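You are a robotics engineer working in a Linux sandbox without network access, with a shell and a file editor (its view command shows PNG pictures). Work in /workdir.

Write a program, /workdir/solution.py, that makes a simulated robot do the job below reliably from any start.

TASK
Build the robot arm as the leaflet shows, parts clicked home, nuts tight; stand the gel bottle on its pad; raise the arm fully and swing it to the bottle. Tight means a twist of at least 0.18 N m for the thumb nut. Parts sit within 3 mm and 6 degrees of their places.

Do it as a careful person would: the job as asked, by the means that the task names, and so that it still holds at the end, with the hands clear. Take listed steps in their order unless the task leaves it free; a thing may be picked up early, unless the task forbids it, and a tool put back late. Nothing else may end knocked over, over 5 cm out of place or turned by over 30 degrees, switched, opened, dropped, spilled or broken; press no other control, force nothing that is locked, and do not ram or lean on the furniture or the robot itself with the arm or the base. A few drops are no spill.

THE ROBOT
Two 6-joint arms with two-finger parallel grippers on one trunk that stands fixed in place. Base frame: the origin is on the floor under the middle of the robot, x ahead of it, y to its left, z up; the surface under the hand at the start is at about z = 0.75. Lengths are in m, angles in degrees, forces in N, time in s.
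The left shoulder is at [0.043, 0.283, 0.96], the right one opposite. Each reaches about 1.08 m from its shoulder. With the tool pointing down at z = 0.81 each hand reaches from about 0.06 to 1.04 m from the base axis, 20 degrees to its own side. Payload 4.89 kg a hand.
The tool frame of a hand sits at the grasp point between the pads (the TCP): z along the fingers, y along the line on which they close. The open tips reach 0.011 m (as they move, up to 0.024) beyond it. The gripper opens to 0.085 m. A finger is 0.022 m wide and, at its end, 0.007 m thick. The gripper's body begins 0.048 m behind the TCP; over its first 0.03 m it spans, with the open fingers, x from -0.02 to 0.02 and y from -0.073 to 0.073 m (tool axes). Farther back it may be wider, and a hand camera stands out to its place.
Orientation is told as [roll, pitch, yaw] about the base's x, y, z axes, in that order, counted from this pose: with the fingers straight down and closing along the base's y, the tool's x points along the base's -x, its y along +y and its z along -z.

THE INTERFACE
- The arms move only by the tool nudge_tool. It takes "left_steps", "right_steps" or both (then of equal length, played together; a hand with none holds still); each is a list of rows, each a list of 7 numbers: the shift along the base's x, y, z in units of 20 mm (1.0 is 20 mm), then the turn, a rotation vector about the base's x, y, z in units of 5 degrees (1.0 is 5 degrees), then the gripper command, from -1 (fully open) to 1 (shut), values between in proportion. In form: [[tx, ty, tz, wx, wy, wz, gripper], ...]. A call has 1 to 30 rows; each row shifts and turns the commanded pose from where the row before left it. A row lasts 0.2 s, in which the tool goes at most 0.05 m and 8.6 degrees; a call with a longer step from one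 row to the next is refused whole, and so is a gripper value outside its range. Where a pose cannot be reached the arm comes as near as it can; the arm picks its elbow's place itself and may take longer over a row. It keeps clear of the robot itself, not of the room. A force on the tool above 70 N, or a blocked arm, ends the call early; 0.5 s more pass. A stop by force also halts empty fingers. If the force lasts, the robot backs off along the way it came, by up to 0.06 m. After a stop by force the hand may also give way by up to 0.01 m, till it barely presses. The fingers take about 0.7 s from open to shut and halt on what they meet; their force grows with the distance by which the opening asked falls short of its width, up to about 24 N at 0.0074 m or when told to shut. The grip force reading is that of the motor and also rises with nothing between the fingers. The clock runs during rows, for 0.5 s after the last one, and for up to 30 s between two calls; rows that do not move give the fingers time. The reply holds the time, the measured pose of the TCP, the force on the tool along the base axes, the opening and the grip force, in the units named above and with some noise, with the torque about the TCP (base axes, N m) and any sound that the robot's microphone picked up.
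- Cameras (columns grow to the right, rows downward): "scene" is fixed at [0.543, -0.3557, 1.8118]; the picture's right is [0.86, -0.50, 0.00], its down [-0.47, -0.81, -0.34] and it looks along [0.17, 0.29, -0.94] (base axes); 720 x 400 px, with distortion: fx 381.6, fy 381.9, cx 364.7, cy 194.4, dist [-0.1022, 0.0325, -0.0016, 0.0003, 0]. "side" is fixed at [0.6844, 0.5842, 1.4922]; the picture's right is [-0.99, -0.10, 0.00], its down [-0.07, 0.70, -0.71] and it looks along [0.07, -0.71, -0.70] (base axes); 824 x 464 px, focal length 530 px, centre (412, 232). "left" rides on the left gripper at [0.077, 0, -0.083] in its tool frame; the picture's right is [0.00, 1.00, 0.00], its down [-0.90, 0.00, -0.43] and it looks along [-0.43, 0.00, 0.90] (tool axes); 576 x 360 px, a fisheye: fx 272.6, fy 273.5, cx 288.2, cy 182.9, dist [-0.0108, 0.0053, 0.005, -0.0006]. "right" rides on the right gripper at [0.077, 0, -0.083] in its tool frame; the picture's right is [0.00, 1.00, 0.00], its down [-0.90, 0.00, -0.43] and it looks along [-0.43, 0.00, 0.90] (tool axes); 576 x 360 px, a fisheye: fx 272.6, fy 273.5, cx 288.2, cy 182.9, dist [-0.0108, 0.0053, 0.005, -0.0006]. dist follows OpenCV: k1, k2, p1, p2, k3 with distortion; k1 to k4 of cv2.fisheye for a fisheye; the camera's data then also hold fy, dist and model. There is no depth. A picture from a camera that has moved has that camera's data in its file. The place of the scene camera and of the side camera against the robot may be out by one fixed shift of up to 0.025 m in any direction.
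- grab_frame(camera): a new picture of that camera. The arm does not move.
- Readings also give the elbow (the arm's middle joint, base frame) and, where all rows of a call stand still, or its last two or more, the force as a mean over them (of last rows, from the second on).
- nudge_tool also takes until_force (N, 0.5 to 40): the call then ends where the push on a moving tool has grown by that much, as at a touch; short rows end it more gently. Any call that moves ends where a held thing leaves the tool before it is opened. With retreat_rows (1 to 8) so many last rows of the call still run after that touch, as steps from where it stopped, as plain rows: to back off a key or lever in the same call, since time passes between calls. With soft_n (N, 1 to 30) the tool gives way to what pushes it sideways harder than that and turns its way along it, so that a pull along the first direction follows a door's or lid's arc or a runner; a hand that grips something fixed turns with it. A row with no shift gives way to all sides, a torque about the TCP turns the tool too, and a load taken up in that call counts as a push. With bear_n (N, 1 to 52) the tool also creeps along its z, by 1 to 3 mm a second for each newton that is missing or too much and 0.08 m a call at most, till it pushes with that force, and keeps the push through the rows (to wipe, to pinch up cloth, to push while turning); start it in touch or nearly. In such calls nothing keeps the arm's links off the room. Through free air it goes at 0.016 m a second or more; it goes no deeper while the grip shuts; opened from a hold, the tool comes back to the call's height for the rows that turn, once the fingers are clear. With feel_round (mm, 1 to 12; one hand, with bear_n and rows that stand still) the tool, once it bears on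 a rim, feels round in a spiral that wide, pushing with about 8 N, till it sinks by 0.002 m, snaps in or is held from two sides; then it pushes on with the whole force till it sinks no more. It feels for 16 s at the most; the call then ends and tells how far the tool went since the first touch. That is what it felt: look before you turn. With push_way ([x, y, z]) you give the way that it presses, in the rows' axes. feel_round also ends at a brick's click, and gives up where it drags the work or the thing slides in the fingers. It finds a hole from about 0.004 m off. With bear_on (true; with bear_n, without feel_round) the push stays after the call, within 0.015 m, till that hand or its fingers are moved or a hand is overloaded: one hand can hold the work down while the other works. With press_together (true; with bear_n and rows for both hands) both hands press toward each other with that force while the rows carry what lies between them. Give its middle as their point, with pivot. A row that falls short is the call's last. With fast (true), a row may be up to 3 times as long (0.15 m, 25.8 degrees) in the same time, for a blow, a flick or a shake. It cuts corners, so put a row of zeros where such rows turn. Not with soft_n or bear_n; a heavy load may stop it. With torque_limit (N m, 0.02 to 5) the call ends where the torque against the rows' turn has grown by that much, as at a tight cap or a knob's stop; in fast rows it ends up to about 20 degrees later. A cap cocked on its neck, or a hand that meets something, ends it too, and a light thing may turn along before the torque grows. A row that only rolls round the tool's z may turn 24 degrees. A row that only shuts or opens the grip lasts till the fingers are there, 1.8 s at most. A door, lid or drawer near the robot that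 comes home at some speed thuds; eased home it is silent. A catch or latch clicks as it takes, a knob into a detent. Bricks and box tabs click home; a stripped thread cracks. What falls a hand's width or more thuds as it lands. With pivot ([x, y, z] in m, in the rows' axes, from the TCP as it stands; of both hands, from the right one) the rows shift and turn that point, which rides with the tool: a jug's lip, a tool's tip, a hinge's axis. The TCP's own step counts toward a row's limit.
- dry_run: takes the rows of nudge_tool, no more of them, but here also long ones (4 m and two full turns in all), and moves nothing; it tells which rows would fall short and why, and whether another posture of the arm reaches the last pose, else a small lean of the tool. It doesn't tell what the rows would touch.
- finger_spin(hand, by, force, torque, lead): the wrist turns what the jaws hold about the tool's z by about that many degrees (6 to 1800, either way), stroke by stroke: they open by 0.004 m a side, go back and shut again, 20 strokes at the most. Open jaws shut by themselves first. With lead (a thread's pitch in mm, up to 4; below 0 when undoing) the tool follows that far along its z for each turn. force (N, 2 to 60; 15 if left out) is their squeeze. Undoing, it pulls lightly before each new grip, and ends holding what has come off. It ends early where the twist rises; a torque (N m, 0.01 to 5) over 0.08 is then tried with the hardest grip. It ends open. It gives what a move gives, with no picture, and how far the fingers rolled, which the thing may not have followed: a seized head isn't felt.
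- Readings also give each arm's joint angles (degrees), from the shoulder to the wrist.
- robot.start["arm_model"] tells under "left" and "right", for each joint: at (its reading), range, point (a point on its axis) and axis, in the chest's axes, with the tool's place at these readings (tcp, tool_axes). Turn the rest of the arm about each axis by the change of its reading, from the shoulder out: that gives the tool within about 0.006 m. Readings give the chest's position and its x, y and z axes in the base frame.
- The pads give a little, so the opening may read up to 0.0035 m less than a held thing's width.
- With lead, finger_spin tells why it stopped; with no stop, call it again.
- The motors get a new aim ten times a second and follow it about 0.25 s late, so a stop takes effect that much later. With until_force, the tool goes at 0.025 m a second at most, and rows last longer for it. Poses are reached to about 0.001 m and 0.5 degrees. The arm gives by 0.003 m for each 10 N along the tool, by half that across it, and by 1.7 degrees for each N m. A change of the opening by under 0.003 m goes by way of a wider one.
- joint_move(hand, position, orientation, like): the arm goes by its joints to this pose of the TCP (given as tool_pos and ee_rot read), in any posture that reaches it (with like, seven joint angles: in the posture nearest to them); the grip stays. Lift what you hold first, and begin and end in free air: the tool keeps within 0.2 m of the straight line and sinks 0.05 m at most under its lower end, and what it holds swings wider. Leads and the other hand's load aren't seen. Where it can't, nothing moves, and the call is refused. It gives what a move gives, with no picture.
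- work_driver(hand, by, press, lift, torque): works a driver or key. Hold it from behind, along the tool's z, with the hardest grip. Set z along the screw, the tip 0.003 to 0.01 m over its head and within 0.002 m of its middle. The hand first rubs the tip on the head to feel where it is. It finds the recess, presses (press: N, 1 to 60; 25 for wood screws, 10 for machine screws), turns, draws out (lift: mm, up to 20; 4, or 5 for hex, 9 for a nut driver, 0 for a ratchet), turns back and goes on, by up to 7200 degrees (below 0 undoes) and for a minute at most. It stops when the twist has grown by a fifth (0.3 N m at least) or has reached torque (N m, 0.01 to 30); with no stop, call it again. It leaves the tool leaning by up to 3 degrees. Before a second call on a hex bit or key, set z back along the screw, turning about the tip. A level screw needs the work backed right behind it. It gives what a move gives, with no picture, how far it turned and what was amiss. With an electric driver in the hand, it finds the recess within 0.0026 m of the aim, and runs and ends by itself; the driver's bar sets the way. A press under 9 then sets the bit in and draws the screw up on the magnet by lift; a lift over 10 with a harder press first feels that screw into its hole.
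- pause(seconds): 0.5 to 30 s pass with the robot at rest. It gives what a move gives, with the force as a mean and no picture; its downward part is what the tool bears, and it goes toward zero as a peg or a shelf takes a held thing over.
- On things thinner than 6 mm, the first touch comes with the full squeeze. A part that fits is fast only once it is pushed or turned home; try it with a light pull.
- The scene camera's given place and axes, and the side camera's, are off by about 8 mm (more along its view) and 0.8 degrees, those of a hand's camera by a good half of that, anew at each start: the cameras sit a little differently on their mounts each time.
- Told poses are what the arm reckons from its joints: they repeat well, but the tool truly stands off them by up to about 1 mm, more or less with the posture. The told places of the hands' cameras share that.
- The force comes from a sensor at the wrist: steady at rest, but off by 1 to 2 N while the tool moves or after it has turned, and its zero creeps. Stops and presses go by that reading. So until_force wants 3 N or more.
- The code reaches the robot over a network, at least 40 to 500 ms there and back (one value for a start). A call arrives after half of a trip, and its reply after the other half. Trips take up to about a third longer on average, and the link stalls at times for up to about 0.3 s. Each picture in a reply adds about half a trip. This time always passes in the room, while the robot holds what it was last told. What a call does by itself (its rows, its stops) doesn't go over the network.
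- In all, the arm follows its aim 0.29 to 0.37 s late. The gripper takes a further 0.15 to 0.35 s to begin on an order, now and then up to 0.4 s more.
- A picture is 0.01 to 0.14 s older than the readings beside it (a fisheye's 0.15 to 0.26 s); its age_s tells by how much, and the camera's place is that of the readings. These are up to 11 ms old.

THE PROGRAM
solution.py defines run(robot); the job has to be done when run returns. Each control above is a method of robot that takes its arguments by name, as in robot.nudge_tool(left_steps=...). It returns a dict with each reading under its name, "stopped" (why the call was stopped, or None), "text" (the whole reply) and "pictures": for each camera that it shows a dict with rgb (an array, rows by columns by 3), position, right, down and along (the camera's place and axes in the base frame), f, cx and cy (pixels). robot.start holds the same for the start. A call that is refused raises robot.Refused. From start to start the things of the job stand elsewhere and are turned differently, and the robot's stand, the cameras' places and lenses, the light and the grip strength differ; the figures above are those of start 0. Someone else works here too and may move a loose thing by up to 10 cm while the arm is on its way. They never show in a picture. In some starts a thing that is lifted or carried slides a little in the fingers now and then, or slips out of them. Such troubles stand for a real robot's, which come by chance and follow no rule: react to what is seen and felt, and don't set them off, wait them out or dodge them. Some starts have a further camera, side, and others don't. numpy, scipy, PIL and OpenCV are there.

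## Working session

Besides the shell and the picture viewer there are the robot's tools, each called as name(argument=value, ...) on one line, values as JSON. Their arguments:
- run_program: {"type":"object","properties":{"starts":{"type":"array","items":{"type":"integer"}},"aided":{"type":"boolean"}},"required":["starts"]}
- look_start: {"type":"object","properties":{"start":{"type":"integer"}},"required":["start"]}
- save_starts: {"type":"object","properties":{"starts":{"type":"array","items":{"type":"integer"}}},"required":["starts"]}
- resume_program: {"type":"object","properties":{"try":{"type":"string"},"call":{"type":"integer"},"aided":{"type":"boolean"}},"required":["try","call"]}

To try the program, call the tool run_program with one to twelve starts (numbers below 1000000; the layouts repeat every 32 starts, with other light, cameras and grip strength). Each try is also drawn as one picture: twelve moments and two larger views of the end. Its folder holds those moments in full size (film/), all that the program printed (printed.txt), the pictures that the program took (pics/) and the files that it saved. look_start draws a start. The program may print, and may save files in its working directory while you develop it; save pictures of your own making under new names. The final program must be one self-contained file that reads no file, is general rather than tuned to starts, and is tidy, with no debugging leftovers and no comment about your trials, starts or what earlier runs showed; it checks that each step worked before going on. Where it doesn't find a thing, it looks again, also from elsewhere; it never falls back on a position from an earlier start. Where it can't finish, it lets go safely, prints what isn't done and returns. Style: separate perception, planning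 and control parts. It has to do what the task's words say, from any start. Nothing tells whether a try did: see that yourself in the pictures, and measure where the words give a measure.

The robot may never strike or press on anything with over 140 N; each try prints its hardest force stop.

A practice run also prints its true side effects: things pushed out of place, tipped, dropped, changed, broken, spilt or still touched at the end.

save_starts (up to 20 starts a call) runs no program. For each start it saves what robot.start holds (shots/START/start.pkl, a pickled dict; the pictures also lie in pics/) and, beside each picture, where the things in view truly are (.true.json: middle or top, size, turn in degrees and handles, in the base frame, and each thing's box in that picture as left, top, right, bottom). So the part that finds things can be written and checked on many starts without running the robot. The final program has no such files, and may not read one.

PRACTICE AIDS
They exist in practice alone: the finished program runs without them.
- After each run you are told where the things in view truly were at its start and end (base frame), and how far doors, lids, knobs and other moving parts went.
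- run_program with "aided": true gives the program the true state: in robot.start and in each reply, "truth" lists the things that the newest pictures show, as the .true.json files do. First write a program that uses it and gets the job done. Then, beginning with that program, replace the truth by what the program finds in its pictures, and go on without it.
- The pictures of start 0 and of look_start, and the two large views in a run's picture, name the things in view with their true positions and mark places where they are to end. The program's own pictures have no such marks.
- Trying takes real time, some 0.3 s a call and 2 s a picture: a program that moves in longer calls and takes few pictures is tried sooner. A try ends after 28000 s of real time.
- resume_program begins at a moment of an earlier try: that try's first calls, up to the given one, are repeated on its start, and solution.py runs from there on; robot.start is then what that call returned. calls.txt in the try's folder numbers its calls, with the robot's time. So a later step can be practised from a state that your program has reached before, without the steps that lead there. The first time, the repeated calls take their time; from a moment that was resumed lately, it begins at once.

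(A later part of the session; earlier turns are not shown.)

```bash
cd /workdir && cat src/10_geometry.py src/20_models.py src/25_kinds.py
```

```text
import functools
import itertools
import time
from dataclasses import dataclass, field

import cv2
import numpy as np
from scipy import ndimage
from scipy.spatial.transform import Rotation

# --------------------------------------------------------------------------------------
# Geometry. Lengths are in mm, angles in degrees, poses are 4 x 4 matrices.
# --------------------------------------------------------------------------------------

X, Y, Z = np.eye(3)


def unit(v):
    v = np.asarray(v, float)
    return v / (np.linalg.norm(v, axis=-1, keepdims=True) + 1e-12)


def dot(u, v):
    return np.sum(u * v, -1)


def pose(rot=np.eye(3), at=(0, 0, 0)):
    T = np.eye(4)
    T[:3, :3], T[:3, 3] = rot, at
    return T


def shift(x, y=None, z=None):
    return pose(at=x if y is None else (x, y, z))


def turn(axis, degrees=1.0, about=(0, 0, 0)):
    rot = cv2.Rodrigues(np.radians(np.asarray(axis, float) * degrees))[0]
    return pose(rot, about - rot @ np.asarray(about, float))


def twists(steps):
    """The poses for many steps of three shifts and a rotation vector."""
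    moves = np.tile(np.eye(4), (len(steps), 1, 1))
    moves[:, :3, :3] = Rotation.from_rotvec(steps[:, 3:], degrees=True).as_matrix()
    moves[:, :3, 3] = steps[:, :3]
    return moves


def swivel(u, v):
    """The shortest turn that takes the direction u to v."""
    axis = np.cross(unit(u), unit(v))
    if np.linalg.norm(axis) < 1e-6:
        axis = np.cross(u, np.roll(u, 1) * [1, 2, 3])
    return turn(unit(axis), angle(u, v))


def inv(T):
    return pose(T[:3, :3].T, -T[:3, :3].T @ T[:3, 3])


def apply(T, points):
    return np.asarray(points, float) @ T[:3, :3].T + T[:3, 3]


def rotvec(T):
    return Rotation.from_matrix(T[:3, :3]).as_rotvec(degrees=True)


def angle(u, v):
    return float(np.degrees(np.arccos(np.clip(unit(u) @ unit(v), -1, 1))))


def heading(T):
    return float(np.degrees(np.arctan2(T[1, 0], T[0, 0])))


def twist(step):
    """The pose for three shifts and a rotation vector."""
    return pose(cv2.Rodrigues(np.radians(step[3:]))[0], step[:3])


def untwist(T):
    return np.r_[T[:3, 3], rotvec(T)]


def blend(A, B, share):
    """The pose that lies this share of the way from A to B."""
    rot = turn(rotvec(B @ inv(A)), share)[:3, :3] @ A[:3, :3]
    return pose(rot, A[:3, 3] + share * (B[:3, 3] - A[:3, 3]))


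class Solid:
    """A convex prism: a counter-clockwise outline drawn out along z from low to high."""

    def __init__(self, outline, low, high, paint, frame=np.eye(4), smooth=False, sharp=1.0):
        self.outline, self.low, self.high = np.asarray(outline, float), low, high
        self.paint, self.frame, self.smooth, self.sharp = paint, frame, smooth, sharp
        self.runs = np.roll(self.outline, -1, 0) - self.outline
        self.sides = unit(np.cross(np.c_[self.runs, np.zeros(len(self.runs))], Z))
        normals = np.vstack([self.sides, Z, -Z]) @ frame[:3, :3].T
        offsets = np.r_[np.sum(self.sides[:, :2] * self.outline, 1), high, -low]
        self.planes = np.c_[normals, offsets + normals @ frame[:3, 3]]
        self.corners = apply(frame, [[*p, z] for p in self.outline for z in (low, high)])

    def moved(self, T):
        return Solid(self.outline, self.low, self.high, self.paint, T @ self.frame,
                     self.smooth, self.sharp)

    def edges(self, spacing):
        """Rows of point, direction, the two faces' normals and whether the faces blend."""
        rows = []
        for i, (p, run, side) in enumerate(zip(self.outline, self.runs, self.sides)):
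            along = unit([*run, 0])
            for s in _spread(np.linalg.norm(run), spacing, 0 if self.smooth else 1):
                rows.append([*(p + along[:2] * s), self.high, *along, *side, *Z, 0])
                if self.high - self.low > 0.5:
                    rows.append([*(p + along[:2] * s), self.low, *along, *side, *-Z, 0])
            if self.high - self.low > 2.5:
                for s in _spread(self.high - self.low, spacing, 1):
                    rows.append([*p, self.low + s, *Z, *side, *self.sides[i - 1], self.smooth])
        rows = np.array(rows)
        rows[:, :12] = (rows[:, :12].reshape(-1, 3) @ self.frame[:3, :3].T).reshape(-1, 12)
        rows[:, :3] += self.frame[:3, 3]
        return rows

    def patches(self, spacing):
        """Rows of point, normal and area that tile the surface."""
        rows = []
        lengths = np.linalg.norm(self.runs, axis=1)
        ends = np.cumsum(lengths)
        heights = _spread(self.high - self.low, spacing)
        if self.smooth:
            walk = _spread(ends[-1], min(spacing, ends[-1] / 6))
            walk = [(s, ends[-1] / len(walk)) for s in walk]
        else:
            walk = [(end - s, length / len(_spread(length, spacing)))
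                    for end, length in zip(ends, lengths) for s in _spread(length, spacing)]
        for s, width in walk:
            i = np.searchsorted(ends, s)
            p = self.outline[i] + self.runs[i] * (1 - (ends[i] - s) / lengths[i])
            area = width * (self.high - self.low) / len(heights)
            rows += [[*p, self.low + h, *self.sides[i], area] for h in heights]
        low, high = self.outline.min(0), self.outline.max(0)
        grid = low + np.array(list(itertools.product(*[_spread(d, spacing) for d in high - low])))
        grid = grid[np.all(grid @ self.sides[:, :2].T
                           <= np.sum(self.sides[:, :2] * self.outline, 1) + 1e-6, 1)]
        area = cv2.contourArea(self.outline.astype(np.float32)) / max(len(grid), 1)
        rows += [[*p, z, *n, area] for p in grid for z, n in ((self.high, Z), (self.low, -Z))]
        rows = np.array(rows)
        rows[:, :3] = apply(self.frame, rows[:, :3])
        rows[:, 3:6] = rows[:, 3:6] @ self.frame[:3, :3].T
        return rows


def _spread(length, spacing, margin=0.0):
    margin = min(margin, length / 4)
    count = max(1, round((length - 2 * margin) / spacing))
    return margin + (np.arange(count) + 0.5) * (length - 2 * margin) / count


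def box(xs, ys, zs, paint, **more):
    (x0, x1), (y0, y1), (z0, z1) = [(-s / 2, s / 2) if np.isscalar(s) else sorted(s)
                                    for s in (xs, ys, zs)]
    return Solid([(x0, y0), (x1, y0), (x1, y1), (x0, y1)], z0, z1, paint, **more)


def rod(centre, diameter, zs, paint, **more):
    count = 12 if diameter < 8 else 24 if diameter < 40 else 64
    a = (np.arange(count) + 0.5) * 2 * np.pi / count
    outline = np.asarray(centre) + diameter / 2 * np.c_[np.cos(a), np.sin(a)]
    return Solid(outline, min(zs), max(zs), paint, smooth=True, **more)


def _sphere(count):
    z, around = 1 - (2 * np.arange(count) + 1) / count, np.arange(count) * 2.39996
    return np.c_[np.sqrt(1 - z * z)[:, None] * np.c_[np.cos(around), np.sin(around)], z]


SIGHTS = _sphere(200)


class Shape:
    """A rigid thing made of solids."""

    def __init__(self, solids, edge_spacing=2.0, patch_spacing=4.0):
        self.solids = solids
        self.edge_spacing, self.patch_spacing = edge_spacing, patch_spacing
        self.planes = np.vstack([s.planes for s in solids]).astype(np.float32)
        self.firsts = np.cumsum([0] + [len(s.planes) for s in solids[:-1]])
        self.corners = np.vstack([s.corners for s in solids])
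        self.low, self.high = self.corners.min(0), self.corners.max(0)
        self.middle = (self.low + self.high) / 2
        self.radius = np.linalg.norm(self.corners - self.middle, axis=1).max()

    def edges(self):
        """As Solid.edges, with the solid's sharpness in a further column."""
        rows = np.vstack([np.pad(s.edges(self.edge_spacing), ((0, 0), (0, 1)),
                                 constant_values=s.sharp) for s in self.solids if s.sharp])
        return rows[self.distance(rows[:, :3]) > -0.3]

    def patches(self):
        """As Solid.patches, the bare ones alone, with the solid's number in a further column."""
        rows = np.vstack([np.pad(s.patches(self.patch_spacing), ((0, 0), (0, 1)),
                                 constant_values=i) for i, s in enumerate(self.solids)])
        return rows[(self.distance(rows[:, :3] + 0.03 * rows[:, 3:6]) > 0) & (rows[:, 6] > 2)]

    def contour(self, eye):
        """The edge points that show from there, and how clearly each may be expected."""
        rows = self.edges
        to_eye = unit(eye - rows[:, :3])
        first, second = (np.sum(rows[:, i:i + 3] * to_eye, 1) > 0 for i in (6, 9))
        rim, crease = first != second, first & second & (rows[:, 12] == 0)
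        keep = (rim | crease) & (np.abs(np.sum(rows[:, 3:6] * to_eye, 1)) < 0.94)
        keep[keep] = ~self.hides(rows[keep, :3], eye)
        return rows[keep, :6], np.where(rim[keep], 1.0, 0.35) * rows[keep, 13]

    def contours(self):
        """For each of the SIGHTS, 80 rows of point, direction and the length that it stands for."""
        table = []
        for sight in SIGHTS:
            rows, trust = self.contour(self.middle + 300 * sight)
            sums = np.cumsum(trust)
            rows = rows[np.searchsorted(sums, (np.arange(80) + 0.5) / 80 * sums[-1])]
            table.append(np.c_[rows, np.full(80, sums[-1] * self.edge_spacing / 80)])
        return np.array(table, np.float32)

    def distance(self, points):
        """How far points lie outside (near corners a little less); negative inside."""
        heights = self.planes[:, :3] @ np.asarray(points, np.float32).T - self.planes[:, 3:]
        return np.maximum.reduceat(heights, self.firsts).min(0)

    def hides(self, points, eye, grown=-0.15):
        """Which points have this shape, grown by so much, between them and the eye."""
        start = (self.planes[:, :3] @ eye - self.planes[:, 3] - grown).astype(np.float32)[:, None]
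        rate = self.planes[:, :3] @ (points - eye).T.astype(np.float32)
        rate[np.abs(rate) < 1e-6] = 1e-6
        at = -start / rate
        enters = np.maximum.reduceat(np.where(rate < 0, at, 0), self.firsts)
        leaves = np.minimum.reduceat(np.where(rate > 0, at, 1), self.firsts)
        return np.any(np.maximum(enters, 0) < np.minimum(leaves, 1), 0)


# --------------------------------------------------------------------------------------
# What is known beforehand: the kit's shapes, the leaflet's places and the gripper.
# A part's frame lies under its middle and is parallel to the base's once it is fitted.
# --------------------------------------------------------------------------------------

TABLE = 750.0
BOARD_TOP = 10.0
PLATE_TOP = 12.0
TURNTABLE_TOP = 22.0
ARM_TOP = 68.0
FOREARM_TOP = ARM_TOP + 12
BLOCK_TOP = FOREARM_TOP + 13
PIVOT = np.array([-100.0, 37.0, 60.0])
PAD = np.array([128.3, -64.5, PLATE_TOP])
STUDS, STUD_TOP = (-44.0, 8.0), 91.5
THREAD_PITCH = 0.7
RAISED, SWUNG = 25.0, 24.0

# A paint is a list of shades: weight, then mean and spread of the logarithmic colour
# (brightness, red over green, green over blue).
PAINTS = dict(
    cream=[(1, (5.0, 0.045, 0.075), (0.3, 0.04, 0.045))],
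    plate=[(1, (4.19, -0.06, -0.1), (0.2, 0.035, 0.035))],
    mat=[(1, (4.55, -0.05, -0.085), (0.2, 0.035, 0.035))],
    wood=[(1, (4.6, 0.28, 0.42), (0.3, 0.06, 0.14))],
    teal=[(1, (4.1, -0.48, -0.1), (0.38, 0.17, 0.05))],
    letters=[(1, (5.0, -0.02, 0.03), (0.28, 0.08, 0.06))],
    orange=[(1, (4.27, 0.6, 0.38), (0.3, 0.1, 0.14))],
    red=[(1, (4.25, 0.85, -0.02), (0.3, 0.28, 0.12))],
    blue=[(1, (4.5, -0.38, -0.39), (0.27, 0.14, 0.07))],
    brass=[(1, (4.25, 0.26, 0.9), (0.45, 0.1, 0.25))],
    black=[(1, (3.7, 0.01, -0.04), (0.35, 0.06, 0.06))],
    steel=[(1, (4.35, 0.03, 0.0), (0.4, 0.07, 0.07))],
    navy=[(1, (4.1, 0.09, -0.38), (0.33, 0.08, 0.14))],
    gel=[(1, (4.64, 0.0, 0.13), (0.22, 0.08, 0.1))])
GROUND_PAINTS = {"plate", "mat", "wood"}

ALONG_X = turn(Y, 90)
ALONG_Y = turn(X, 90)


def _plate_solids():
    solids = [box(338.5, 188.5, (0, PLATE_TOP), "plate", sharp=0.15),
              rod(PAD[:2], 56.7, (PLATE_TOP, PLATE_TOP + 0.1), "orange"),
              rod(PAD[:2], 48.5, (PLATE_TOP, PLATE_TOP + 0.2), "cream"),
              Solid([(34, -8.4), (37.1, -24.6), (50.3, -14.1)], 12, 12.1, "cream"),
              box((71.2, 84.8), (18.5, 55.5), (PLATE_TOP, 67.5), "teal"),
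              box((71.2, 84.8), (18.5, 21.2), (67.5, 72), "teal", sharp=0.5),
              box((71.2, 84.8), (52.8, 55.5), (67.5, 72), "teal", sharp=0.5)]
    for cell in (-117, -43):
        for x in (cell - 22, cell + 22):
            xs = (x - 2.8, x + 2.8)
            solids += [box(xs, (-74.6, -55.4), (PLATE_TOP, 15.5), None, sharp=0.5),
                       box(xs, (-77.2, -74.6), (PLATE_TOP, 25), None, sharp=0.5),
                       box(xs, (-55.4, -52.8), (PLATE_TOP, 25), None, sharp=0.5)]
        for x, paint in ((cell - 34.5, None), (cell + 34.7, "red")):
            solids.append(box((x - 1.1, x + 1.1), (-70.8, -59.2), (PLATE_TOP, 27), paint))
    return solids


def _turntable_solids():
    cheek = [(-26, 21), (26, 21), (18, 64), (14, 72), (8, 76), (-8, 76), (-14, 72), (-18, 64)]
    across = shift(*PIVOT[:2], 0) @ ALONG_Y
    solids = [rod(PIVOT[:2], 111.5, (PLATE_TOP, 21.2), "teal")]
    for s in (-1, 1):
        solids += [Solid(cheek, *sorted((s * 16.8, s * 22.4)), "teal", across, sharp=0.4),
                   rod((0, PIVOT[2]), 15.7, (s * 22.4, s * 24.6), None, frame=across),
                   rod((PIVOT[0] + 9 * s, 77.5), 5.2, (21.2, 29), "cream")]
    return solids


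def _upper_arm_solids():
    y = PIVOT[1]
    solids = [box((-155.3, 21.5), (y - 15.8, y + 15.8), (53, ARM_TOP - 0.4), "cream")]
    solids += [rod((x, y), 5, (ARM_TOP - 0.4, 75.5), "cream", sharp=0.3) for x in (-148.5, -134.5)]
    solids += [rod((x, y), 5.5, (ARM_TOP - 0.4, STUD_TOP), None) for x in STUDS]
    solids += [box((-73.9, 16.5), (57.8, 62.2), (s * 15.7, s * 15.9), "orange",
                   frame=shift(0, y, 0) @ ALONG_Y) for s in (-1, 1)]
    return solids


def _board_solids():
    solids = [box(560, 300, (0, BOARD_TOP), "mat")]
    solids += [box((x - 5, x + 5), (-125, -85), (BOARD_TOP, 17), "wood") for x in (112, 232)]
    solids += [box((x - 4, x + 4), (y - 2, y + 2), (BOARD_TOP, 15), "wood")
               for x in (-247, -203, -157, -113) for y in (-114.5, -95.5)]
    return solids


PLATE, TURNTABLE, UPPER_ARM = _plate_solids(), _turntable_solids(), _upper_arm_solids()
BASE = Shape(PLATE + TURNTABLE + UPPER_ARM, 3.0, 12.0)
BOARD = Shape(_board_solids(), 8.0, 25.0)


def swing_pose(swung):
    return turn(Z, -swung, PIVOT)


def arm_pose(raised, swung):
    return swing_pose(swung) @ turn(Y, -raised, PIVOT)


def tip_reach(gap):
    """How far the fingertips stand out beyond the TCP at this opening."""
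    return np.sqrt(57.5 ** 2 - (gap / 2 - 5.5) ** 2) - 33


@functools.lru_cache(None)
def gripper_shape(gap):
    """The hand in its tool frame. The first two solids are the pads."""
    half, tip = gap / 2 + 0.35, tip_reach(gap) - 0.2
    sideways = pose(np.array([Y, Z, X]).T)

    def bar(start, end, width, depth):
        run = unit(np.subtract(end, start)) * width / 2
        side = np.array([-run[1], run[0]])
        ends = [start - side - run / 2, end - side + run / 2, end + run,
                end + side + run / 2, start + side - run / 2]
        return Solid(ends, -depth / 2, depth / 2, None, sideways, sharp=0)

    crank = np.radians(39 - 46 * gap / 85)
    knee = np.array([30.6 + 31.7 * np.cos(crank), -83.5 + 31.7 * np.sin(crank)])
    joint, knuckle = np.array([half + 7, tip - 44]), np.array([half + 25.5, tip - 50])
    pad = [(-11, 37.5), (-11, 3), (-8, 0), (8, 0), (11, 3), (11, 37.5)]
    finger = [Solid(pad, half, half + 6.6, None, shift(0, 0, tip) @ turn(X, -90)),
              box(14, (half + 6.6, half + 13), (tip - 38, tip - 6.5), None, sharp=0),
              bar(np.array([13.2, -77.5]), joint, 13, 35), bar(joint, knuckle, 13, 22),
              bar(knee, knuckle, 13, 28), bar(np.array([30.6, -83.5]), knee, 14, 14)]
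    solids = [s.moved(turn(Z, a)) for s in finger for a in (0, 180)]
    palm = [(-40, -85), (40, -85), (40, -75), (21, -44), (-21, -44), (-40, -75)]
    solids += [Solid(palm, -16, 16, None, sideways, sharp=0),
               rod((0, 0), 78, (-150, -80), None, sharp=0)]
    return Shape(solids)


HAND_CAMERA = pose(np.array([Y, [-0.902, 0, -0.4317], [-0.4317, 0, 0.902]]).T, (77, 0, -83))


@functools.lru_cache(None)
def hand_points(gap):
    """Points on the hand: close-set ones on the fingers' ends, and wide-set ones on the rest."""
    solids = gripper_shape(gap).solids
    ends = [s.edges(5.0)[:, :3] for s in solids[:4]] + [s.corners for s in solids[:4]]
    housings = [box(30, 30, (-28, 1), None, frame=HAND_CAMERA),
                box((-60, -35), 50, (-125, -80), None), rod((0, 0), 82, (-200, -150), None)]
    rest = [s.corners for s in solids[4:-1] + housings[:2]]
    rest += [Shape(solids[4:] + housings, patch_spacing=18).patches[:, :3]]
    return _thinned(np.vstack(ends), 3.0), _thinned(np.vstack(rest), 9.0)


def _thinned(points, spacing):
    """The points, without those that lie close to one that stands out farther."""
    kept = np.empty((0, 3))
    for point in points[np.argsort(-np.linalg.norm(points - points.mean(0), axis=1))]:
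        if np.all(np.linalg.norm(kept - point, axis=1) > spacing):
            kept = np.vstack([kept, point])
    return kept


def _sockets(xs, z=0.0, diameter=5.5):
    return [rod((x, 0), diameter, (z - 0.05, z + 0.05), None, sharp=2) for x in xs]


def _cell_solids():
    axis = shift(0, 0, 9) @ ALONG_X
    return [rod((0, 0), 18, (-31.8, 20.2), "blue", frame=axis),
            rod((0, 0), 18, (20.2, 31.8), "red", frame=axis)]


def _cover_solids():
    """The cover, with the straight strokes of the word on its top."""
    top = (26.7, 26.8)
    stems = [(-65.1, -65.1, -13.2, 13), (-49, -49, 0.5, 8.5), (-41.5, -41.5, -5.5, 5.5),
             (-21, -21, -5.5, 5.5), (-7.3, -13.8, -13.2, 13), (-6, 0, -8, 8), (7.6, 1.6, -8, 8),
             (8.6, 15.2, -13.2, 13), (23.3, 23.3, -13.2, 13), (48.1, 48.1, -13.2, 13),
             (64.6, 64.6, 1.5, 8.5), (66, 59.5, -13.2, -3.3)]
    bars = [(-62.2, -52, 10.8), (-62.2, -52, -2), (-36, -26.5, 11.1), (-36, -26.5, -11.2),
            (26.2, 41, 10.8), (26.2, 40, 0), (26.2, 41.6, -11), (51, 62, 10.8), (51, 62, -1)]
    solids = [box(154.5, 32, (0, top[0]), "teal"), box(150, 27, (-0.1, 0), "teal", sharp=0.7)]
    solids += [Solid([(a - 2.8, low), (a + 2.8, low), (b + 2.8, high), (b - 2.8, high)], *top,
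                     "letters", sharp=0.8) for a, b, low, high in stems]
    return solids + [box((a, b), (y - 2.2, y + 2.2), top, "letters", sharp=0.8) for a, b, y in bars]


def _motor_solids(size, paint, can, height, sockets):
    return [box(*size[:2], (0, size[2]), paint),
            rod((0, 0), can, (size[2], height - 5), "steel", sharp=0.6),
            rod((0, 0), can - 2.4, (height - 5, height - 2), "black"),
            rod((0, 0), 5.4, (height - 2, height), "black", sharp=0.3),
            *_sockets((-sockets, sockets))]


def _block_solids():
    solids = [box(27.8, 57.6, (0, 12.8), "orange"), rod((0, 0), 13.6, (12.8, 16.3), "steel")]
    return solids + _sockets((-7, 7)) + [rod((x, y), 5, (12.8, 20.8), "orange", sharp=0.3)
                                         for x in (-7, 7) for y in (-22.5, 22.5)]


def _jaw_solids():
    return [box((-34.8, -7), 13, (0, 12.9), "cream"), box((-7, 17), 9.4, (0.5, 12.6), "cream"),
            box((17, 34.8), 11, (1, 12), "black"), *_sockets((-28, -14))]


def _forearm_solids():
    solids = [box(164.6, 27.8, (0, 11.5), "teal")]
    solids += _sockets((-66.5, -14.5)) + _sockets((-66.5, -14.5), 11.5)
    return solids + [rod((x, 0), 5, (11.5, 19.8), "teal", sharp=0.7)
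                     for x in (18.5, 32.5, 60.5, 74.5)]


def _nut_solids():
    return [rod((0, 0), 24.5, (4.8, 13.8), "black"), rod((0, 0), 13, (0, 4.8), "black", sharp=0.3),
            *(rod((0, 0), 5.4, (z - 0.05, z + 0.05), None, sharp=0.5) for z in (0, 13.8))]


def _bottle_solids():
    """The cap, the gel as it shows through the clear bottle, and the bottle's empty top."""
    a = (np.arange(32) + 0.5) * np.pi / 16
    ring = np.c_[np.cos(a), np.sin(a)]
    oval = np.sign(ring) * np.abs(ring) ** 0.8 * (18.1, 11.3)
    return [rod((0, 0), 22.6, (76.8, 102), "navy"),
            Solid(oval, 0, 63, "gel", smooth=True, sharp=0.5),
            Solid(oval, 63, 72, None, smooth=True, sharp=0)]


@dataclass(eq=False)
class Kind:
    """A kind of loose part. Its first solid has the paint by which it is sought.

    downs: the directions in its frame that can face the ground, the proper one first.
    holds: where fingers may take it, as a box's middle and size and the axes to close along.
    alike: how many turns about its z leave it the same.
    seats: its places in the base's frame.
    """
    name: str
    solids: list
    downs: list
    holds: list
    alike: int
    seats: list
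    clicks: bool = True
    rolls: bool = False
    host: object = None

    def __post_init__(self):
        size = np.ptp(np.vstack([s.corners for s in self.solids]), axis=0).max()
        self.shape = Shape(self.solids, 1.5, 6.0 if size < 120 else 8.5)
        self.symmetries = [turn(Z, a) for a in np.arange(self.alike) * 360 / self.alike]
        self.seats = [shift(seat) for seat in self.seats]

    def levelled(self, T):
        """The pose, turned about the middle till the nearest face to lie on is level."""
        down = max(self.downs, key=lambda d: -T[2, :3] @ d)
        middle = apply(T, self.shape.middle)
        return shift(middle) @ swivel(T[:3, :3] @ down, -Z) @ shift(-middle) @ T

    def unrolled(self, T):
        """For a part that is round about its x, the like pose whose y is level."""
        roll = np.degrees(np.arctan2(-T[2, 1], T[2, 2])) if self.rolls else 0
        return T @ turn(X, roll, self.shape.middle)

    def rest(self, down):
        """The pose in which it lies that way on z = 0 with its middle over the origin."""
        T = swivel(down, -Z)
        middle = apply(T, self.shape.middle)
        return shift(-middle[0], -middle[1], -apply(T, self.shape.corners)[:, 2].min()) @ T


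LINE = PIVOT[1]
CELL = Kind("cell", _cell_solids(), [-Z],
            [((0, 0, 9), (40, 18, 14), "y"), ((0, 0, 9), (63.6, 16, 16), "x")], 1,
            [(-117, -65, 15.5), (-43, -65, 15.5)], rolls=True)
COVER = Kind("battery cover", _cover_solids(), [-Z, Y, -Y, Z, X, -X],
             [((x, 0, 13.3), (44, 32, 26.7), "yz") for x in (0, -52, 52)], 1,
             [(-80, -65, PLATE_TOP)])
WEIGHT = Kind("counterweight", [box(25.6, 29.6, (0, 17.8), "brass"), *_sockets((-7, 7))],
              [-Z, Y, X, Z], [((0, 0, 8.9), (25.6, 29.6, 17.8), "xyz")], 2,
              [(-141.5, LINE, ARM_TOP)])
SHOULDER = Kind("shoulder motor", _motor_solids((35.7, 25.3, 44.2), "orange", 22.6, 75, 9),
                [-Z, Y, X], [((0, 0, z), (35.7, 25.6, 24), "xy") for z in (32, 20)], 2,
                [(PIVOT[0], 77.5, TURNTABLE_TOP)])
FOREARM = Kind("forearm", _forearm_solids(), [-Z, Y, -Y, Z, X, -X],
               [((x, 0, 5.7), (40, 27.8, 11.5), axes)
                for x, axes in ((0, "yz"), (-40, "yz"), (40, "y"))], 1,
               [(22.5, LINE, ARM_TOP)], clicks=False)
NUT = Kind("thumb nut", _nut_solids(), [-Z, X, Z], [((0, 0, 7.3), (16, 24.5, 13), "y")], 24,
           [(x, LINE, FOREARM_TOP) for x in STUDS], clicks=False)
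BLOCK = Kind("gripper block", _block_solids(), [-Z, Y, X, Z],
             [((0, 0, 6.4), (27.8, 57.6, 12.8), "xy")], 2, [(90, LINE, FOREARM_TOP)],
             host=FOREARM)
WRIST = Kind("wrist motor", _motor_solids((28, 21.7, 15.6), "cream", 16.5, 37.8, 7), [-Z, Y, X],
             [((0, 0, 7.7), (28, 22, 15.5), "xy")], 2, [(48, LINE, FOREARM_TOP)], host=FOREARM)
JAW = Kind("jaw", _jaw_solids(), [-Z, Y, -Y, Z],
           [((-21, 0, 6.4), (27.8, 13, 12.9), "yz"), ((0, 0, 6.4), (69.6, 11, 11), "x")], 1,
           [(111, LINE + y, BLOCK_TOP) for y in (-22.5, 22.5)], host=BLOCK)
BOTTLE = Kind("gel bottle", _bottle_solids(), [-Z, Y],
              [((0, 0, z), (36.5, 24.8, 30), "y") for z in (56, 40)], 2, [PAD], clicks=False)

LEAFLET = [CELL, CELL, COVER, WEIGHT, SHOULDER, FOREARM, NUT, NUT, BLOCK, WRIST, JAW, JAW, BOTTLE]
```

```bash
cd /workdir && cat src/30_camera.py src/35_colour.py src/40_edges.py src/45_base.py
```

```text
# --------------------------------------------------------------------------------------
# Perception: pictures
# --------------------------------------------------------------------------------------

@dataclass
class Camera:
    """How a camera differs from its description: its seat on the mount and its colour cast."""
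    mount: np.ndarray = field(default_factory=lambda: np.eye(4))
    cast: np.ndarray = field(default_factory=lambda: np.zeros(3))


class View:
    """One picture of a hand's camera, whose frame has x right, y down and z along."""

    def __init__(self, picture, camera, gap):
        u, _, vt = np.linalg.svd(np.array([picture[k] for k in ("right", "down", "along")]).T)
        self.told = pose(u @ vt, np.asarray(picture["position"]) * 1000)
        self.tool = self.told @ inv(HAND_CAMERA)
        self.camera, self.gripper = camera, gripper_shape(round(gap, 1))
        self.focal = np.array([picture["f"], picture["fy"]])
        self.centre = np.array([picture["cx"], picture["cy"]])
        self.dist = [float(k) for k in picture["dist"]]
        self.rgb = np.asarray(picture["rgb"])
        self.tone = cv2.GaussianBlur(np.sqrt(self.rgb.astype(np.float32) + 8) * 16, (0, 0), 0.6)
        self.remount()

    def remount(self):
        self.pose = self.told @ self.camera.mount

    @property
    def eye(self):
        return self.pose[:3, 3]

    def grain(self):
        """The picture's edges, softened, as the cosine and sine of twice their direction."""
        u, v = (cv2.Sobel(self.tone, cv2.CV_32F, i, 1 - i, scale=1 / 8) for i in (1, 0))
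        energy = (u * u + v * v).mean(2)
        field = np.dstack([(v * v - u * u).mean(2), -2 * (u * v).mean(2)])
        around = cv2.GaussianBlur(energy, (0, 0), 1.5)
        return cv2.GaussianBlur(field / (around + 12)[..., None], (0, 0), 0.8)

    def project(self, points):
        local = (points - self.eye.astype(points.dtype)) @ self.pose[:3, :3].astype(points.dtype)
        x, y, z = local[..., 0], local[..., 1], local[..., 2]
        r = np.sqrt(x * x + y * y) + 1e-9
        t = np.minimum(np.arctan2(r, z), 1.5)
        s, k = t * t, self.dist
        gain = t * (1 + s * (k[0] + s * (k[1] + s * (k[2] + s * k[3])))) / r
        (fx, fy), (cx, cy) = self.focal.tolist(), self.centre.tolist()
        return np.stack([x * gain * fx + cx, y * gain * fy + cy], -1)

    def within(self, pixels, margin=3):
        height, width = self.rgb.shape[:2]
        u, v = pixels[..., 0], pixels[..., 1]
        radius = np.hypot(u - self.centre[0], v - self.centre[1])
        return (v > margin) & (v < height - 1 - margin) & (radius < width / 2 - margin)

    def sees(self, points, screens=()):
        """Which points are in the picture and behind neither the gripper nor the screens."""
        seen = self.within(self.project(points))
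        for shape, T, grown in [(self.gripper, self.tool, 0.5), *screens]:
            back = inv(T)
            ahead, eye = apply(back, points[seen]), apply(back, self.eye)
            rays = unit(ahead - eye)
            near = np.linalg.norm(np.cross(shape.middle - eye, rays), axis=1) < shape.radius + 2
            if near.any():
                seen[np.flatnonzero(seen)[near]] = ~shape.hides(ahead[near], eye, grown)
        return seen

    def silhouette(self, solids, T, border=1):
        mask = np.zeros(self.rgb.shape[:2], np.uint8)
        for solid in solids:
            pixels = self.project(apply(T, solid.corners))
            cv2.fillConvexPoly(mask, cv2.convexHull(np.round(pixels).astype(np.int32)), 1)
        return cv2.dilate(mask, np.ones((2 * border + 1,) * 2, np.uint8)) > 0


def sample(image, pixels):
    """The image's values at a two-dimensional array of pixel places."""
    pixels = np.asarray(pixels, np.float32)
    return cv2.remap(image, pixels[..., 0], pixels[..., 1], cv2.INTER_LINEAR,
                     borderMode=cv2.BORDER_CONSTANT)


# --------------------------------------------------------------------------------------
# Perception: finding shapes by their paints
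# --------------------------------------------------------------------------------------

def log_colour(rgb):
    logs = np.log(cv2.GaussianBlur(rgb.astype(np.float32), (0, 0), 0.7) + 6)
    return logs @ np.array([[1 / 3, 1, 0], [1 / 3, -1, 1], [1 / 3, 0, -1]], np.float32)


def balance(camera, views):
    """Takes the camera's colour cast from the greys of the board and the base plate."""
    grid = np.mgrid[600:960:6, -460:220:6].reshape(2, -1).T
    points = np.c_[grid, np.full(len(grid), TABLE + PLATE_TOP)]
    colours = np.vstack([sample(log_colour(v.rgb), v.project(points)[None])[0][v.sees(points)]
                         for v in views])
    grey = seen = (np.array(PAINTS["mat"][0][1]) + PAINTS["plate"][0][1]) / 2
    for width in (0.12, 0.1, 0.08, 0.06, 0.05, 0.04, 0.04):
        weights = np.exp(-0.5 * np.sum((colours - seen)[:, 1:] ** 2, 1) / width ** 2)
        seen = weights @ colours / weights.sum()
    camera.cast = seen - grey


class Evidence:
    """How much each pixel of a view speaks for each paint; naught where it is accounted for."""

    def __init__(self, view, known=()):
        self.view = view
        self.colour = log_colour(view.rgb) - view.camera.cast.astype(np.float32)
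        grid = np.indices(view.rgb.shape[:2]).transpose(1, 2, 0)[..., ::-1]
        self.open = view.within(grid) & ~view.silhouette(view.gripper.solids, view.tool, 3)
        widths, counts = np.array([0.12, 0.04, 0.04]), (32, 72, 64)
        bins = np.clip((self.colour - (2, -1.3, -0.9)) / widths, 0, np.subtract(counts, 1))
        bins = np.ravel_multi_index(tuple(bins.astype(int).transpose(2, 0, 1)), counts)
        share = np.bincount(bins[self.open], minlength=np.prod(counts)) / self.open.sum()
        density = ndimage.gaussian_filter(share.reshape(counts), 0.8) / widths.prod()
        self._usual = np.log(density.astype(np.float32).ravel() + 0.05)[bins]
        self._odds = {}
        for shape, T in known:
            self.account_for(shape, T)

    def odds(self, paint):
        if paint not in self._odds:
            density = 1e-6
            for weight, mean, spread in PAINTS[paint]:
                spread = np.float32(spread)
                distance = np.square(self.colour - np.float32(mean)) @ spread ** -2
                density = density + np.exp(-0.5 * distance) * (weight / spread.prod() / 15.7)
            usual = 0.5 if paint in GROUND_PAINTS else self._usual
            self._odds[paint] = np.clip(np.log(density) - usual, -2, 2.5)
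        return self._odds[paint]

    def account_for(self, shape, T):
        """Takes out the pixels that show this thing, unless it serves as the ground."""
        for paint in {s.paint for s in shape.solids} - GROUND_PAINTS:
            mask = self.view.silhouette([s for s in shape.solids if s.paint == paint], T, 2)
            if paint and mask.any():
                matching = (self.odds(paint) > -1).astype(np.uint8)
                mask &= cv2.dilate(matching, np.ones((5, 5), np.uint8)) > 0
            self.open &= ~mask

    def map(self, paint):
        return self.odds(paint) * self.open


class Matcher:
    """Scores poses of a shape by how well its paints and its contour agree with the pictures."""

    def __init__(self, shape, evidences):
        self.shape, self.evidences = shape, evidences
        paints = np.array([str(s.paint) for s in shape.solids])[shape.patches[:, 7].astype(int)]
        self.groups = [(shape.patches[paints == paint].astype(np.float32),
                        [e.map(paint) for e in evidences])
                       for paint in sorted(set(paints) - {"None"})]

    def _sights(self, poses, view):
        eyes = np.einsum("nji,nj->ni", poses[:, :3, :3], view.eye - poses[:, :3, 3])
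        return unit(eyes - self.shape.middle).astype(np.float32)

    def paint_scores(self, poses):
        """The log odds of each pose, summed over the area that faces the cameras."""
        poses = np.asarray(poses, np.float32)
        total = np.zeros(len(poses))
        for patches, maps in self.groups:
            points = patches[:, :3] @ poses[:, :3, :3].transpose(0, 2, 1) + poses[:, None, :3, 3]
            for evidence, odds in zip(self.evidences, maps):
                facing = np.maximum(self._sights(poses, evidence.view) @ patches[:, 3:6].T, 0)
                total += (sample(odds, evidence.view.project(points)) * facing) @ patches[:, 6]
        return total

    def scores(self, poses):
        poses = np.asarray(poses, np.float32)
        total = self.paint_scores(poses)
        back, at = poses[:, :3, :3].transpose(0, 2, 1), poses[:, None, :3, 3]
        for view in (e.view for e in self.evidences):
            rows = self.shape.contours[np.argmax(self._sights(poses, view) @ SIGHTS.T, 1)]
            pixels = view.project(rows[..., :3] @ back + at)
            u, v = (view.project((rows[..., :3] + rows[..., 3:6]) @ back + at) - pixels).T
            cosine, sine = sample(view.grain, pixels).T
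            along = (cosine * (u * u - v * v) + sine * 2 * u * v) / (u * u + v * v + 1e-6)
            total += 20 * (along - 0.2).sum(0) * rows[:, 0, 6]
        return total

    def agreement(self, T):
        """The mean log odds over what is in view, and the share of the shape that this is."""
        seen = whole = 1e-6
        for patches, _ in self.groups:
            for evidence in self.evidences:
                sight = self._sights(T[None], evidence.view)[0]
                area = np.maximum(patches[:, 3:6] @ sight, 0) * patches[:, 6]
                pixels = evidence.view.project(apply(T, patches[None, :, :3]))
                seen += area @ sample(evidence.open.astype(np.float32), pixels)[0]
                whole += area.sum()
        return self.paint_scores([T])[0] / max(seen, 0.2 * whole), seen / whole

    def placings(self, T, place, corners, spacing):
        """T at all headings, shifted so that each point amid the corners comes to the place."""
        low, high = apply(T, corners).min(0), apply(T, corners).max(0)
        xs, ys = (low[i] + _spread(high[i] - low[i], spacing) for i in (0, 1))
        anchored = np.array([shift(-x, -y, 0) @ T for x in xs for y in ys])
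        turns = np.outer(np.arange(0, 360, min(15, 50 * spacing / self.shape.radius)), np.eye(6)[5])
        return (shift(*place[:2], 0) @ twists(turns)[:, None] @ anchored).reshape(-1, 4, 4)

    def evolve(self, poses, score, step, rounds, level=False, keep=12, brood=8):
        """The best poses that come of these by random steps, which move them by about step."""
        random = np.random.default_rng(0)
        half = (self.shape.high - self.shape.low) / 2
        spread = step * np.r_[1, 1, 1, np.degrees(1 / np.sqrt(half @ half - half ** 2))]
        spread *= [1, 1, 0, 0, 0, 1] if level else 1
        centre = shift(self.shape.middle)
        poses = np.asarray(poses)
        scores = score(poses)
        for shrink in np.geomspace(1, 0.2, rounds):
            best = np.argsort(-scores)[:keep]
            size = (len(best) * brood, 6)
            steps = random.normal(size=size) * (random.random(size) < 0.6) * spread * shrink
            young = np.repeat(poses[best], brood, 0) @ centre @ twists(steps) @ inv(centre)
            poses, scores = np.vstack([poses[best], young]), np.r_[scores[best], score(young)]
        return poses[np.argmax(scores)]


def blobs(paint, evidences, region, heights, size, count):
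    """The places in the region (x and y bounds) where the views agree most on this paint."""
    cell = 4.0
    xs, ys = (np.arange(*bounds, cell, dtype=np.float32) for bounds in region)
    maps = [np.dstack([e.map(paint), e.open]).astype(np.float32) for e in evidences]
    layers = []
    for z in heights:
        points = np.dstack([*np.meshgrid(xs, ys), np.full((len(ys), len(xs)), z, np.float32)])
        odds, seen = sum(sample(m, e.view.project(points))
                         for m, e in zip(maps, evidences)).transpose(2, 0, 1)
        spot, around = (cv2.GaussianBlur(odds / (seen + 0.5), (0, 0), width / cell)
                        for width in (size, 3 * size))
        layers.append(np.where(spot > -0.3, spot - 0.7 * around, 0))
    score, level = np.max(layers, 0), np.argmax(layers, 0)
    peaks = (score == ndimage.maximum_filter(score, int(6 * size / cell) | 1)) & (score > 0.1)
    peaks = sorted(np.argwhere(peaks).tolist(), key=lambda p: -score[p[0], p[1]])[:count]
    return [np.array([xs[j], ys[i], heights[level[i, j]]], float) for i, j in peaks]


def best_for(evidences, point, count):
    """The evidences whose views show the point unhidden, the nearest first."""
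    point = np.asarray(point, float)
    showing = [e for e in evidences if e.view.sees(point[None])[0]]
    return sorted(showing, key=lambda e: np.linalg.norm(e.view.eye - point))[:count]


# --------------------------------------------------------------------------------------
# Perception: fitting shapes to the edges in pictures
# --------------------------------------------------------------------------------------

class Outline:
    """The edge points of a posed shape that one view shows, with the contrast across each."""

    STEP = 0.5

    def __init__(self, shape, T, view, reach, screens=()):
        self.view = view
        rows, trust = shape.contour(apply(inv(T), view.eye))
        seen = view.sees(apply(T, rows[:, :3]), screens)
        rows, self.trust = rows[seen], trust[seen]
        self.points = rows[:, :3]
        self.pixels = view.project(apply(T, self.points))
        along = view.project(apply(T, self.points + 0.1 * rows[:, 3:6])) - self.pixels
        self.trust *= np.minimum(1, np.linalg.norm(along, axis=1) * shape.edge_spacing * 4)
        along = unit(along)
        self.across = along[:, ::-1] * [1, -1]
        count = int(np.ceil(reach / self.STEP))
        self.offsets = np.arange(-count, count + 1) * self.STEP
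        self.peaks = np.zeros((len(rows), len(self.offsets)))
        self.places = self.peaks + self.offsets
        if len(rows):
            self._find_peaks(along, count)

    def _find_peaks(self, along, count):
        steps = np.arange(-count - 2, count + 3) * self.STEP
        line = self.pixels[:, None] + steps[:, None] * self.across[:, None]
        tone = sum(sample(self.view.tone, line + s * along[:, None]) for s in (-1, 0, 1)) / 3
        slope = tone[:, 2:] - tone[:, :-2]
        grey = slope.mean(2)
        slope = np.sqrt(grey ** 2 + 2 * np.sum((slope - grey[..., None]) ** 2, 2))
        before, here, after = slope[:, :-2], slope[:, 1:-1], slope[:, 2:]
        self.peaks = np.where((here >= before) & (here > after), here, 0)
        bend = np.minimum(before - 2 * here + after, -1e-6)
        self.places = self.offsets + self.STEP * np.clip((before - after) / (2 * bend), -1, 1)

    def offset(self, T):
        """How far across its edge each point has moved when the shape has the pose T."""
        points = self.points @ T[..., :3, :3].swapaxes(-1, -2) + T[..., None, :3, 3]
        return dot(self.view.project(points) - self.pixels, self.across)

    def match(self, T, slack):
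        """Each point's way to its likeliest edge (pixels) and the weight that this deserves."""
        gaps = self.places - self.offset(T)[:, None]
        strength = self.peaks ** 2 / (self.peaks ** 2 + 36) * (self.peaks + 10) ** 0.5
        best = np.argmax(strength * np.exp(-0.5 * (gaps / (1.5 * slack)) ** 2), 1)
        rows = np.arange(len(best))
        gap, peak = gaps[rows, best], self.peaks[rows, best]
        return gap, self.trust * peak ** 2 / (peak ** 2 + 36) / (1 + (gap / slack) ** 2) ** 2

    def rates(self, T, frame):
        """How the offsets change when the shape shifts and turns in the given frame."""
        world = apply(T, self.points)
        pixels = self.view.project(world)
        slope = np.stack([np.sum((self.view.project(world + 0.01 * axis) - pixels)
                                 * self.across, 1) for axis in frame[:3, :3].T], 1) / 0.01
        return np.c_[slope, np.radians(np.cross(apply(inv(frame), world), slope))]


@dataclass
class Fit:
    """What has been fitted, with the amount of edge that it calls for and the amount found."""
    values: np.ndarray
    pose: np.ndarray
    wanted: float
    found: float

    @property
    def support(self):
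        return self.found / (self.wanted + 5)

    @property
    def weight(self):
        return self.found - 0.25 * self.wanted


def adjust(shapes, poses_for, doubt, views, reach, screens=(), start=None):
    """Finds the values, each near zero within its doubt, that put the shapes on the views' edges.

    poses_for: gives the shapes' poses for the values. reach: how far to look, in pixels.
    """
    stiffness = np.diag(1 / np.asarray(doubt, float) ** 2)
    values = np.zeros(len(doubt)) if start is None else np.array(start, float)
    for slacks in ((reach / 2, reach / 2, reach / 3, reach / 4), (1.0, 0.8, 0.7, 0.6, 0.6)):
        poses = poses_for(values)
        varied = np.array([poses_for(values + step) for step in 0.01 * np.eye(len(values))])
        outlines = []
        for i, view in itertools.product(range(len(shapes)), views):
            others = [(s, T, 0.0) for j, (s, T) in enumerate(zip(shapes, poses)) if j != i]
            outline = Outline(shapes[i], poses[i], view, 2 * slacks[0] + 1, [*screens, *others])
            outlines.append((i, outline, outline.offset(varied[:, i]).T / 0.01))
        for slack in slacks:
            normal, pull = stiffness.copy(), -stiffness @ values
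            for i, outline, rate in outlines:
                gap, weight = outline.match(poses[i], slack)
                weight = weight / (4 * slack ** 2)
                normal += rate.T @ (rate * weight[:, None])
                pull += rate.T @ (weight * gap)
            values = values + np.linalg.solve(normal, pull)
            poses = poses_for(values)
    return Fit(values, poses[0], sum(o.trust.sum() for _, o, _ in outlines),
               sum(o.match(poses[i], 1.2)[1].sum() for i, o, _ in outlines))


def fit_edges(shape, T, views, doubt, reach=4.0, screens=(), axes=np.eye(4), start=None):
    """Adjusts one shape by three shifts along the axes and three turns about its middle."""
    frame = pose(axes[:3, :3], apply(T, shape.middle))
    within = inv(frame) @ T
    return adjust([shape], lambda step: [frame @ twist(step) @ within], doubt, views, reach,
                  screens, start)


# --------------------------------------------------------------------------------------
# Perception: the base, the board and the cameras' mounts
# --------------------------------------------------------------------------------------

WORKSPACE = ((380.0, 1100.0), (-760.0, 480.0))


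def find_base(views):
    """The base's rough pose, or None."""
    evidences = [Evidence(v) for v in views]
    found = []
    for blob in blobs("teal", evidences, WORKSPACE, [TABLE + 35], 15, 6):
        matcher = Matcher(BASE, best_for(evidences, blob, 5))
        poses = matcher.placings(shift(0, 0, TABLE + BOARD_TOP), blob, TURNTABLE[0].corners, 28)
        found.append(matcher.evolve(poses, matcher.paint_scores, 12, 5, True, 6, 6))
    if not found:
        return None
    matcher = Matcher(BASE, evidences)
    T = matcher.evolve(found, matcher.paint_scores, 5, 5, True, 4, 8)
    return T if matcher.agreement(T)[0] > 0.5 else None


def calibrate(camera, views, base):
    """Fits the camera's mount to the base and the finger pads; returns the base's fit."""
    doubt = np.array([5, 5, 8, 0.5, 0.5, 0.5, 6, 6, 0.7, 0.1, 0.1, 3])
    first = base
    for slack in (8, 8, 6, 5, 4, 3, 2.5, 2, 1.5, 1, 0.8, 0.6, 0.6):
        normal = np.diag(doubt ** -2.0)
        pull = -normal @ np.r_[untwist(camera.mount), untwist(inv(first) @ base)]
        for view in views:
            pads = Shape(view.gripper.solids[:2], 1.0)
            for shape, T in [(BASE, base)] + [(pads, view.tool)] * (slack < 3):
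                outline = Outline(shape, T, view, 2 * slack + 1)
                gap, weight = outline.match(T, slack)
                rate = np.c_[-outline.rates(T, view.pose), outline.rates(T, T) * (shape is BASE)]
                weight = weight / (4 * slack ** 2)
                normal += rate.T @ (rate * weight[:, None])
                pull += rate.T @ (weight * gap)
        step = np.linalg.solve(normal, pull)
        camera.mount, base = camera.mount @ twist(step[:6]), base @ twist(step[6:])
        for view in views:
            view.remount()
    return fit_edges(BASE, base, views, [1, 1, 0.5, 0.05, 0.05, 0.3], 2)


def find_board(evidences, base):
    """The pose of the board on which the base stands."""
    matcher = Matcher(BOARD, evidences)
    hidden = [e.view.silhouette(PLATE[:1], base) for e in evidences]
    for _, maps in matcher.groups:
        for odds, mask in zip(maps, hidden):
            odds[mask] = 2
    poses = matcher.placings(shift(0, 0, TABLE), base[:3, 3], BOARD.corners * 0.6, 50)
    T = matcher.evolve(poses, matcher.paint_scores, 25, 10, True, 8, 6)
    views, screens = [e.view for e in evidences], [(BASE, base, 0)]
    fits = [fit_edges(BOARD, T @ turn(Z, a), views, [5, 5, 0.1, 0.01, 0.01, 2], 8, screens)
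            for a in (0, 180)]
    T = max(fits, key=lambda fit: fit.support).pose
    return fit_edges(BOARD, T, views, [5, 5, 0.1, 0.01, 0.01, 2], 6, screens).pose
```

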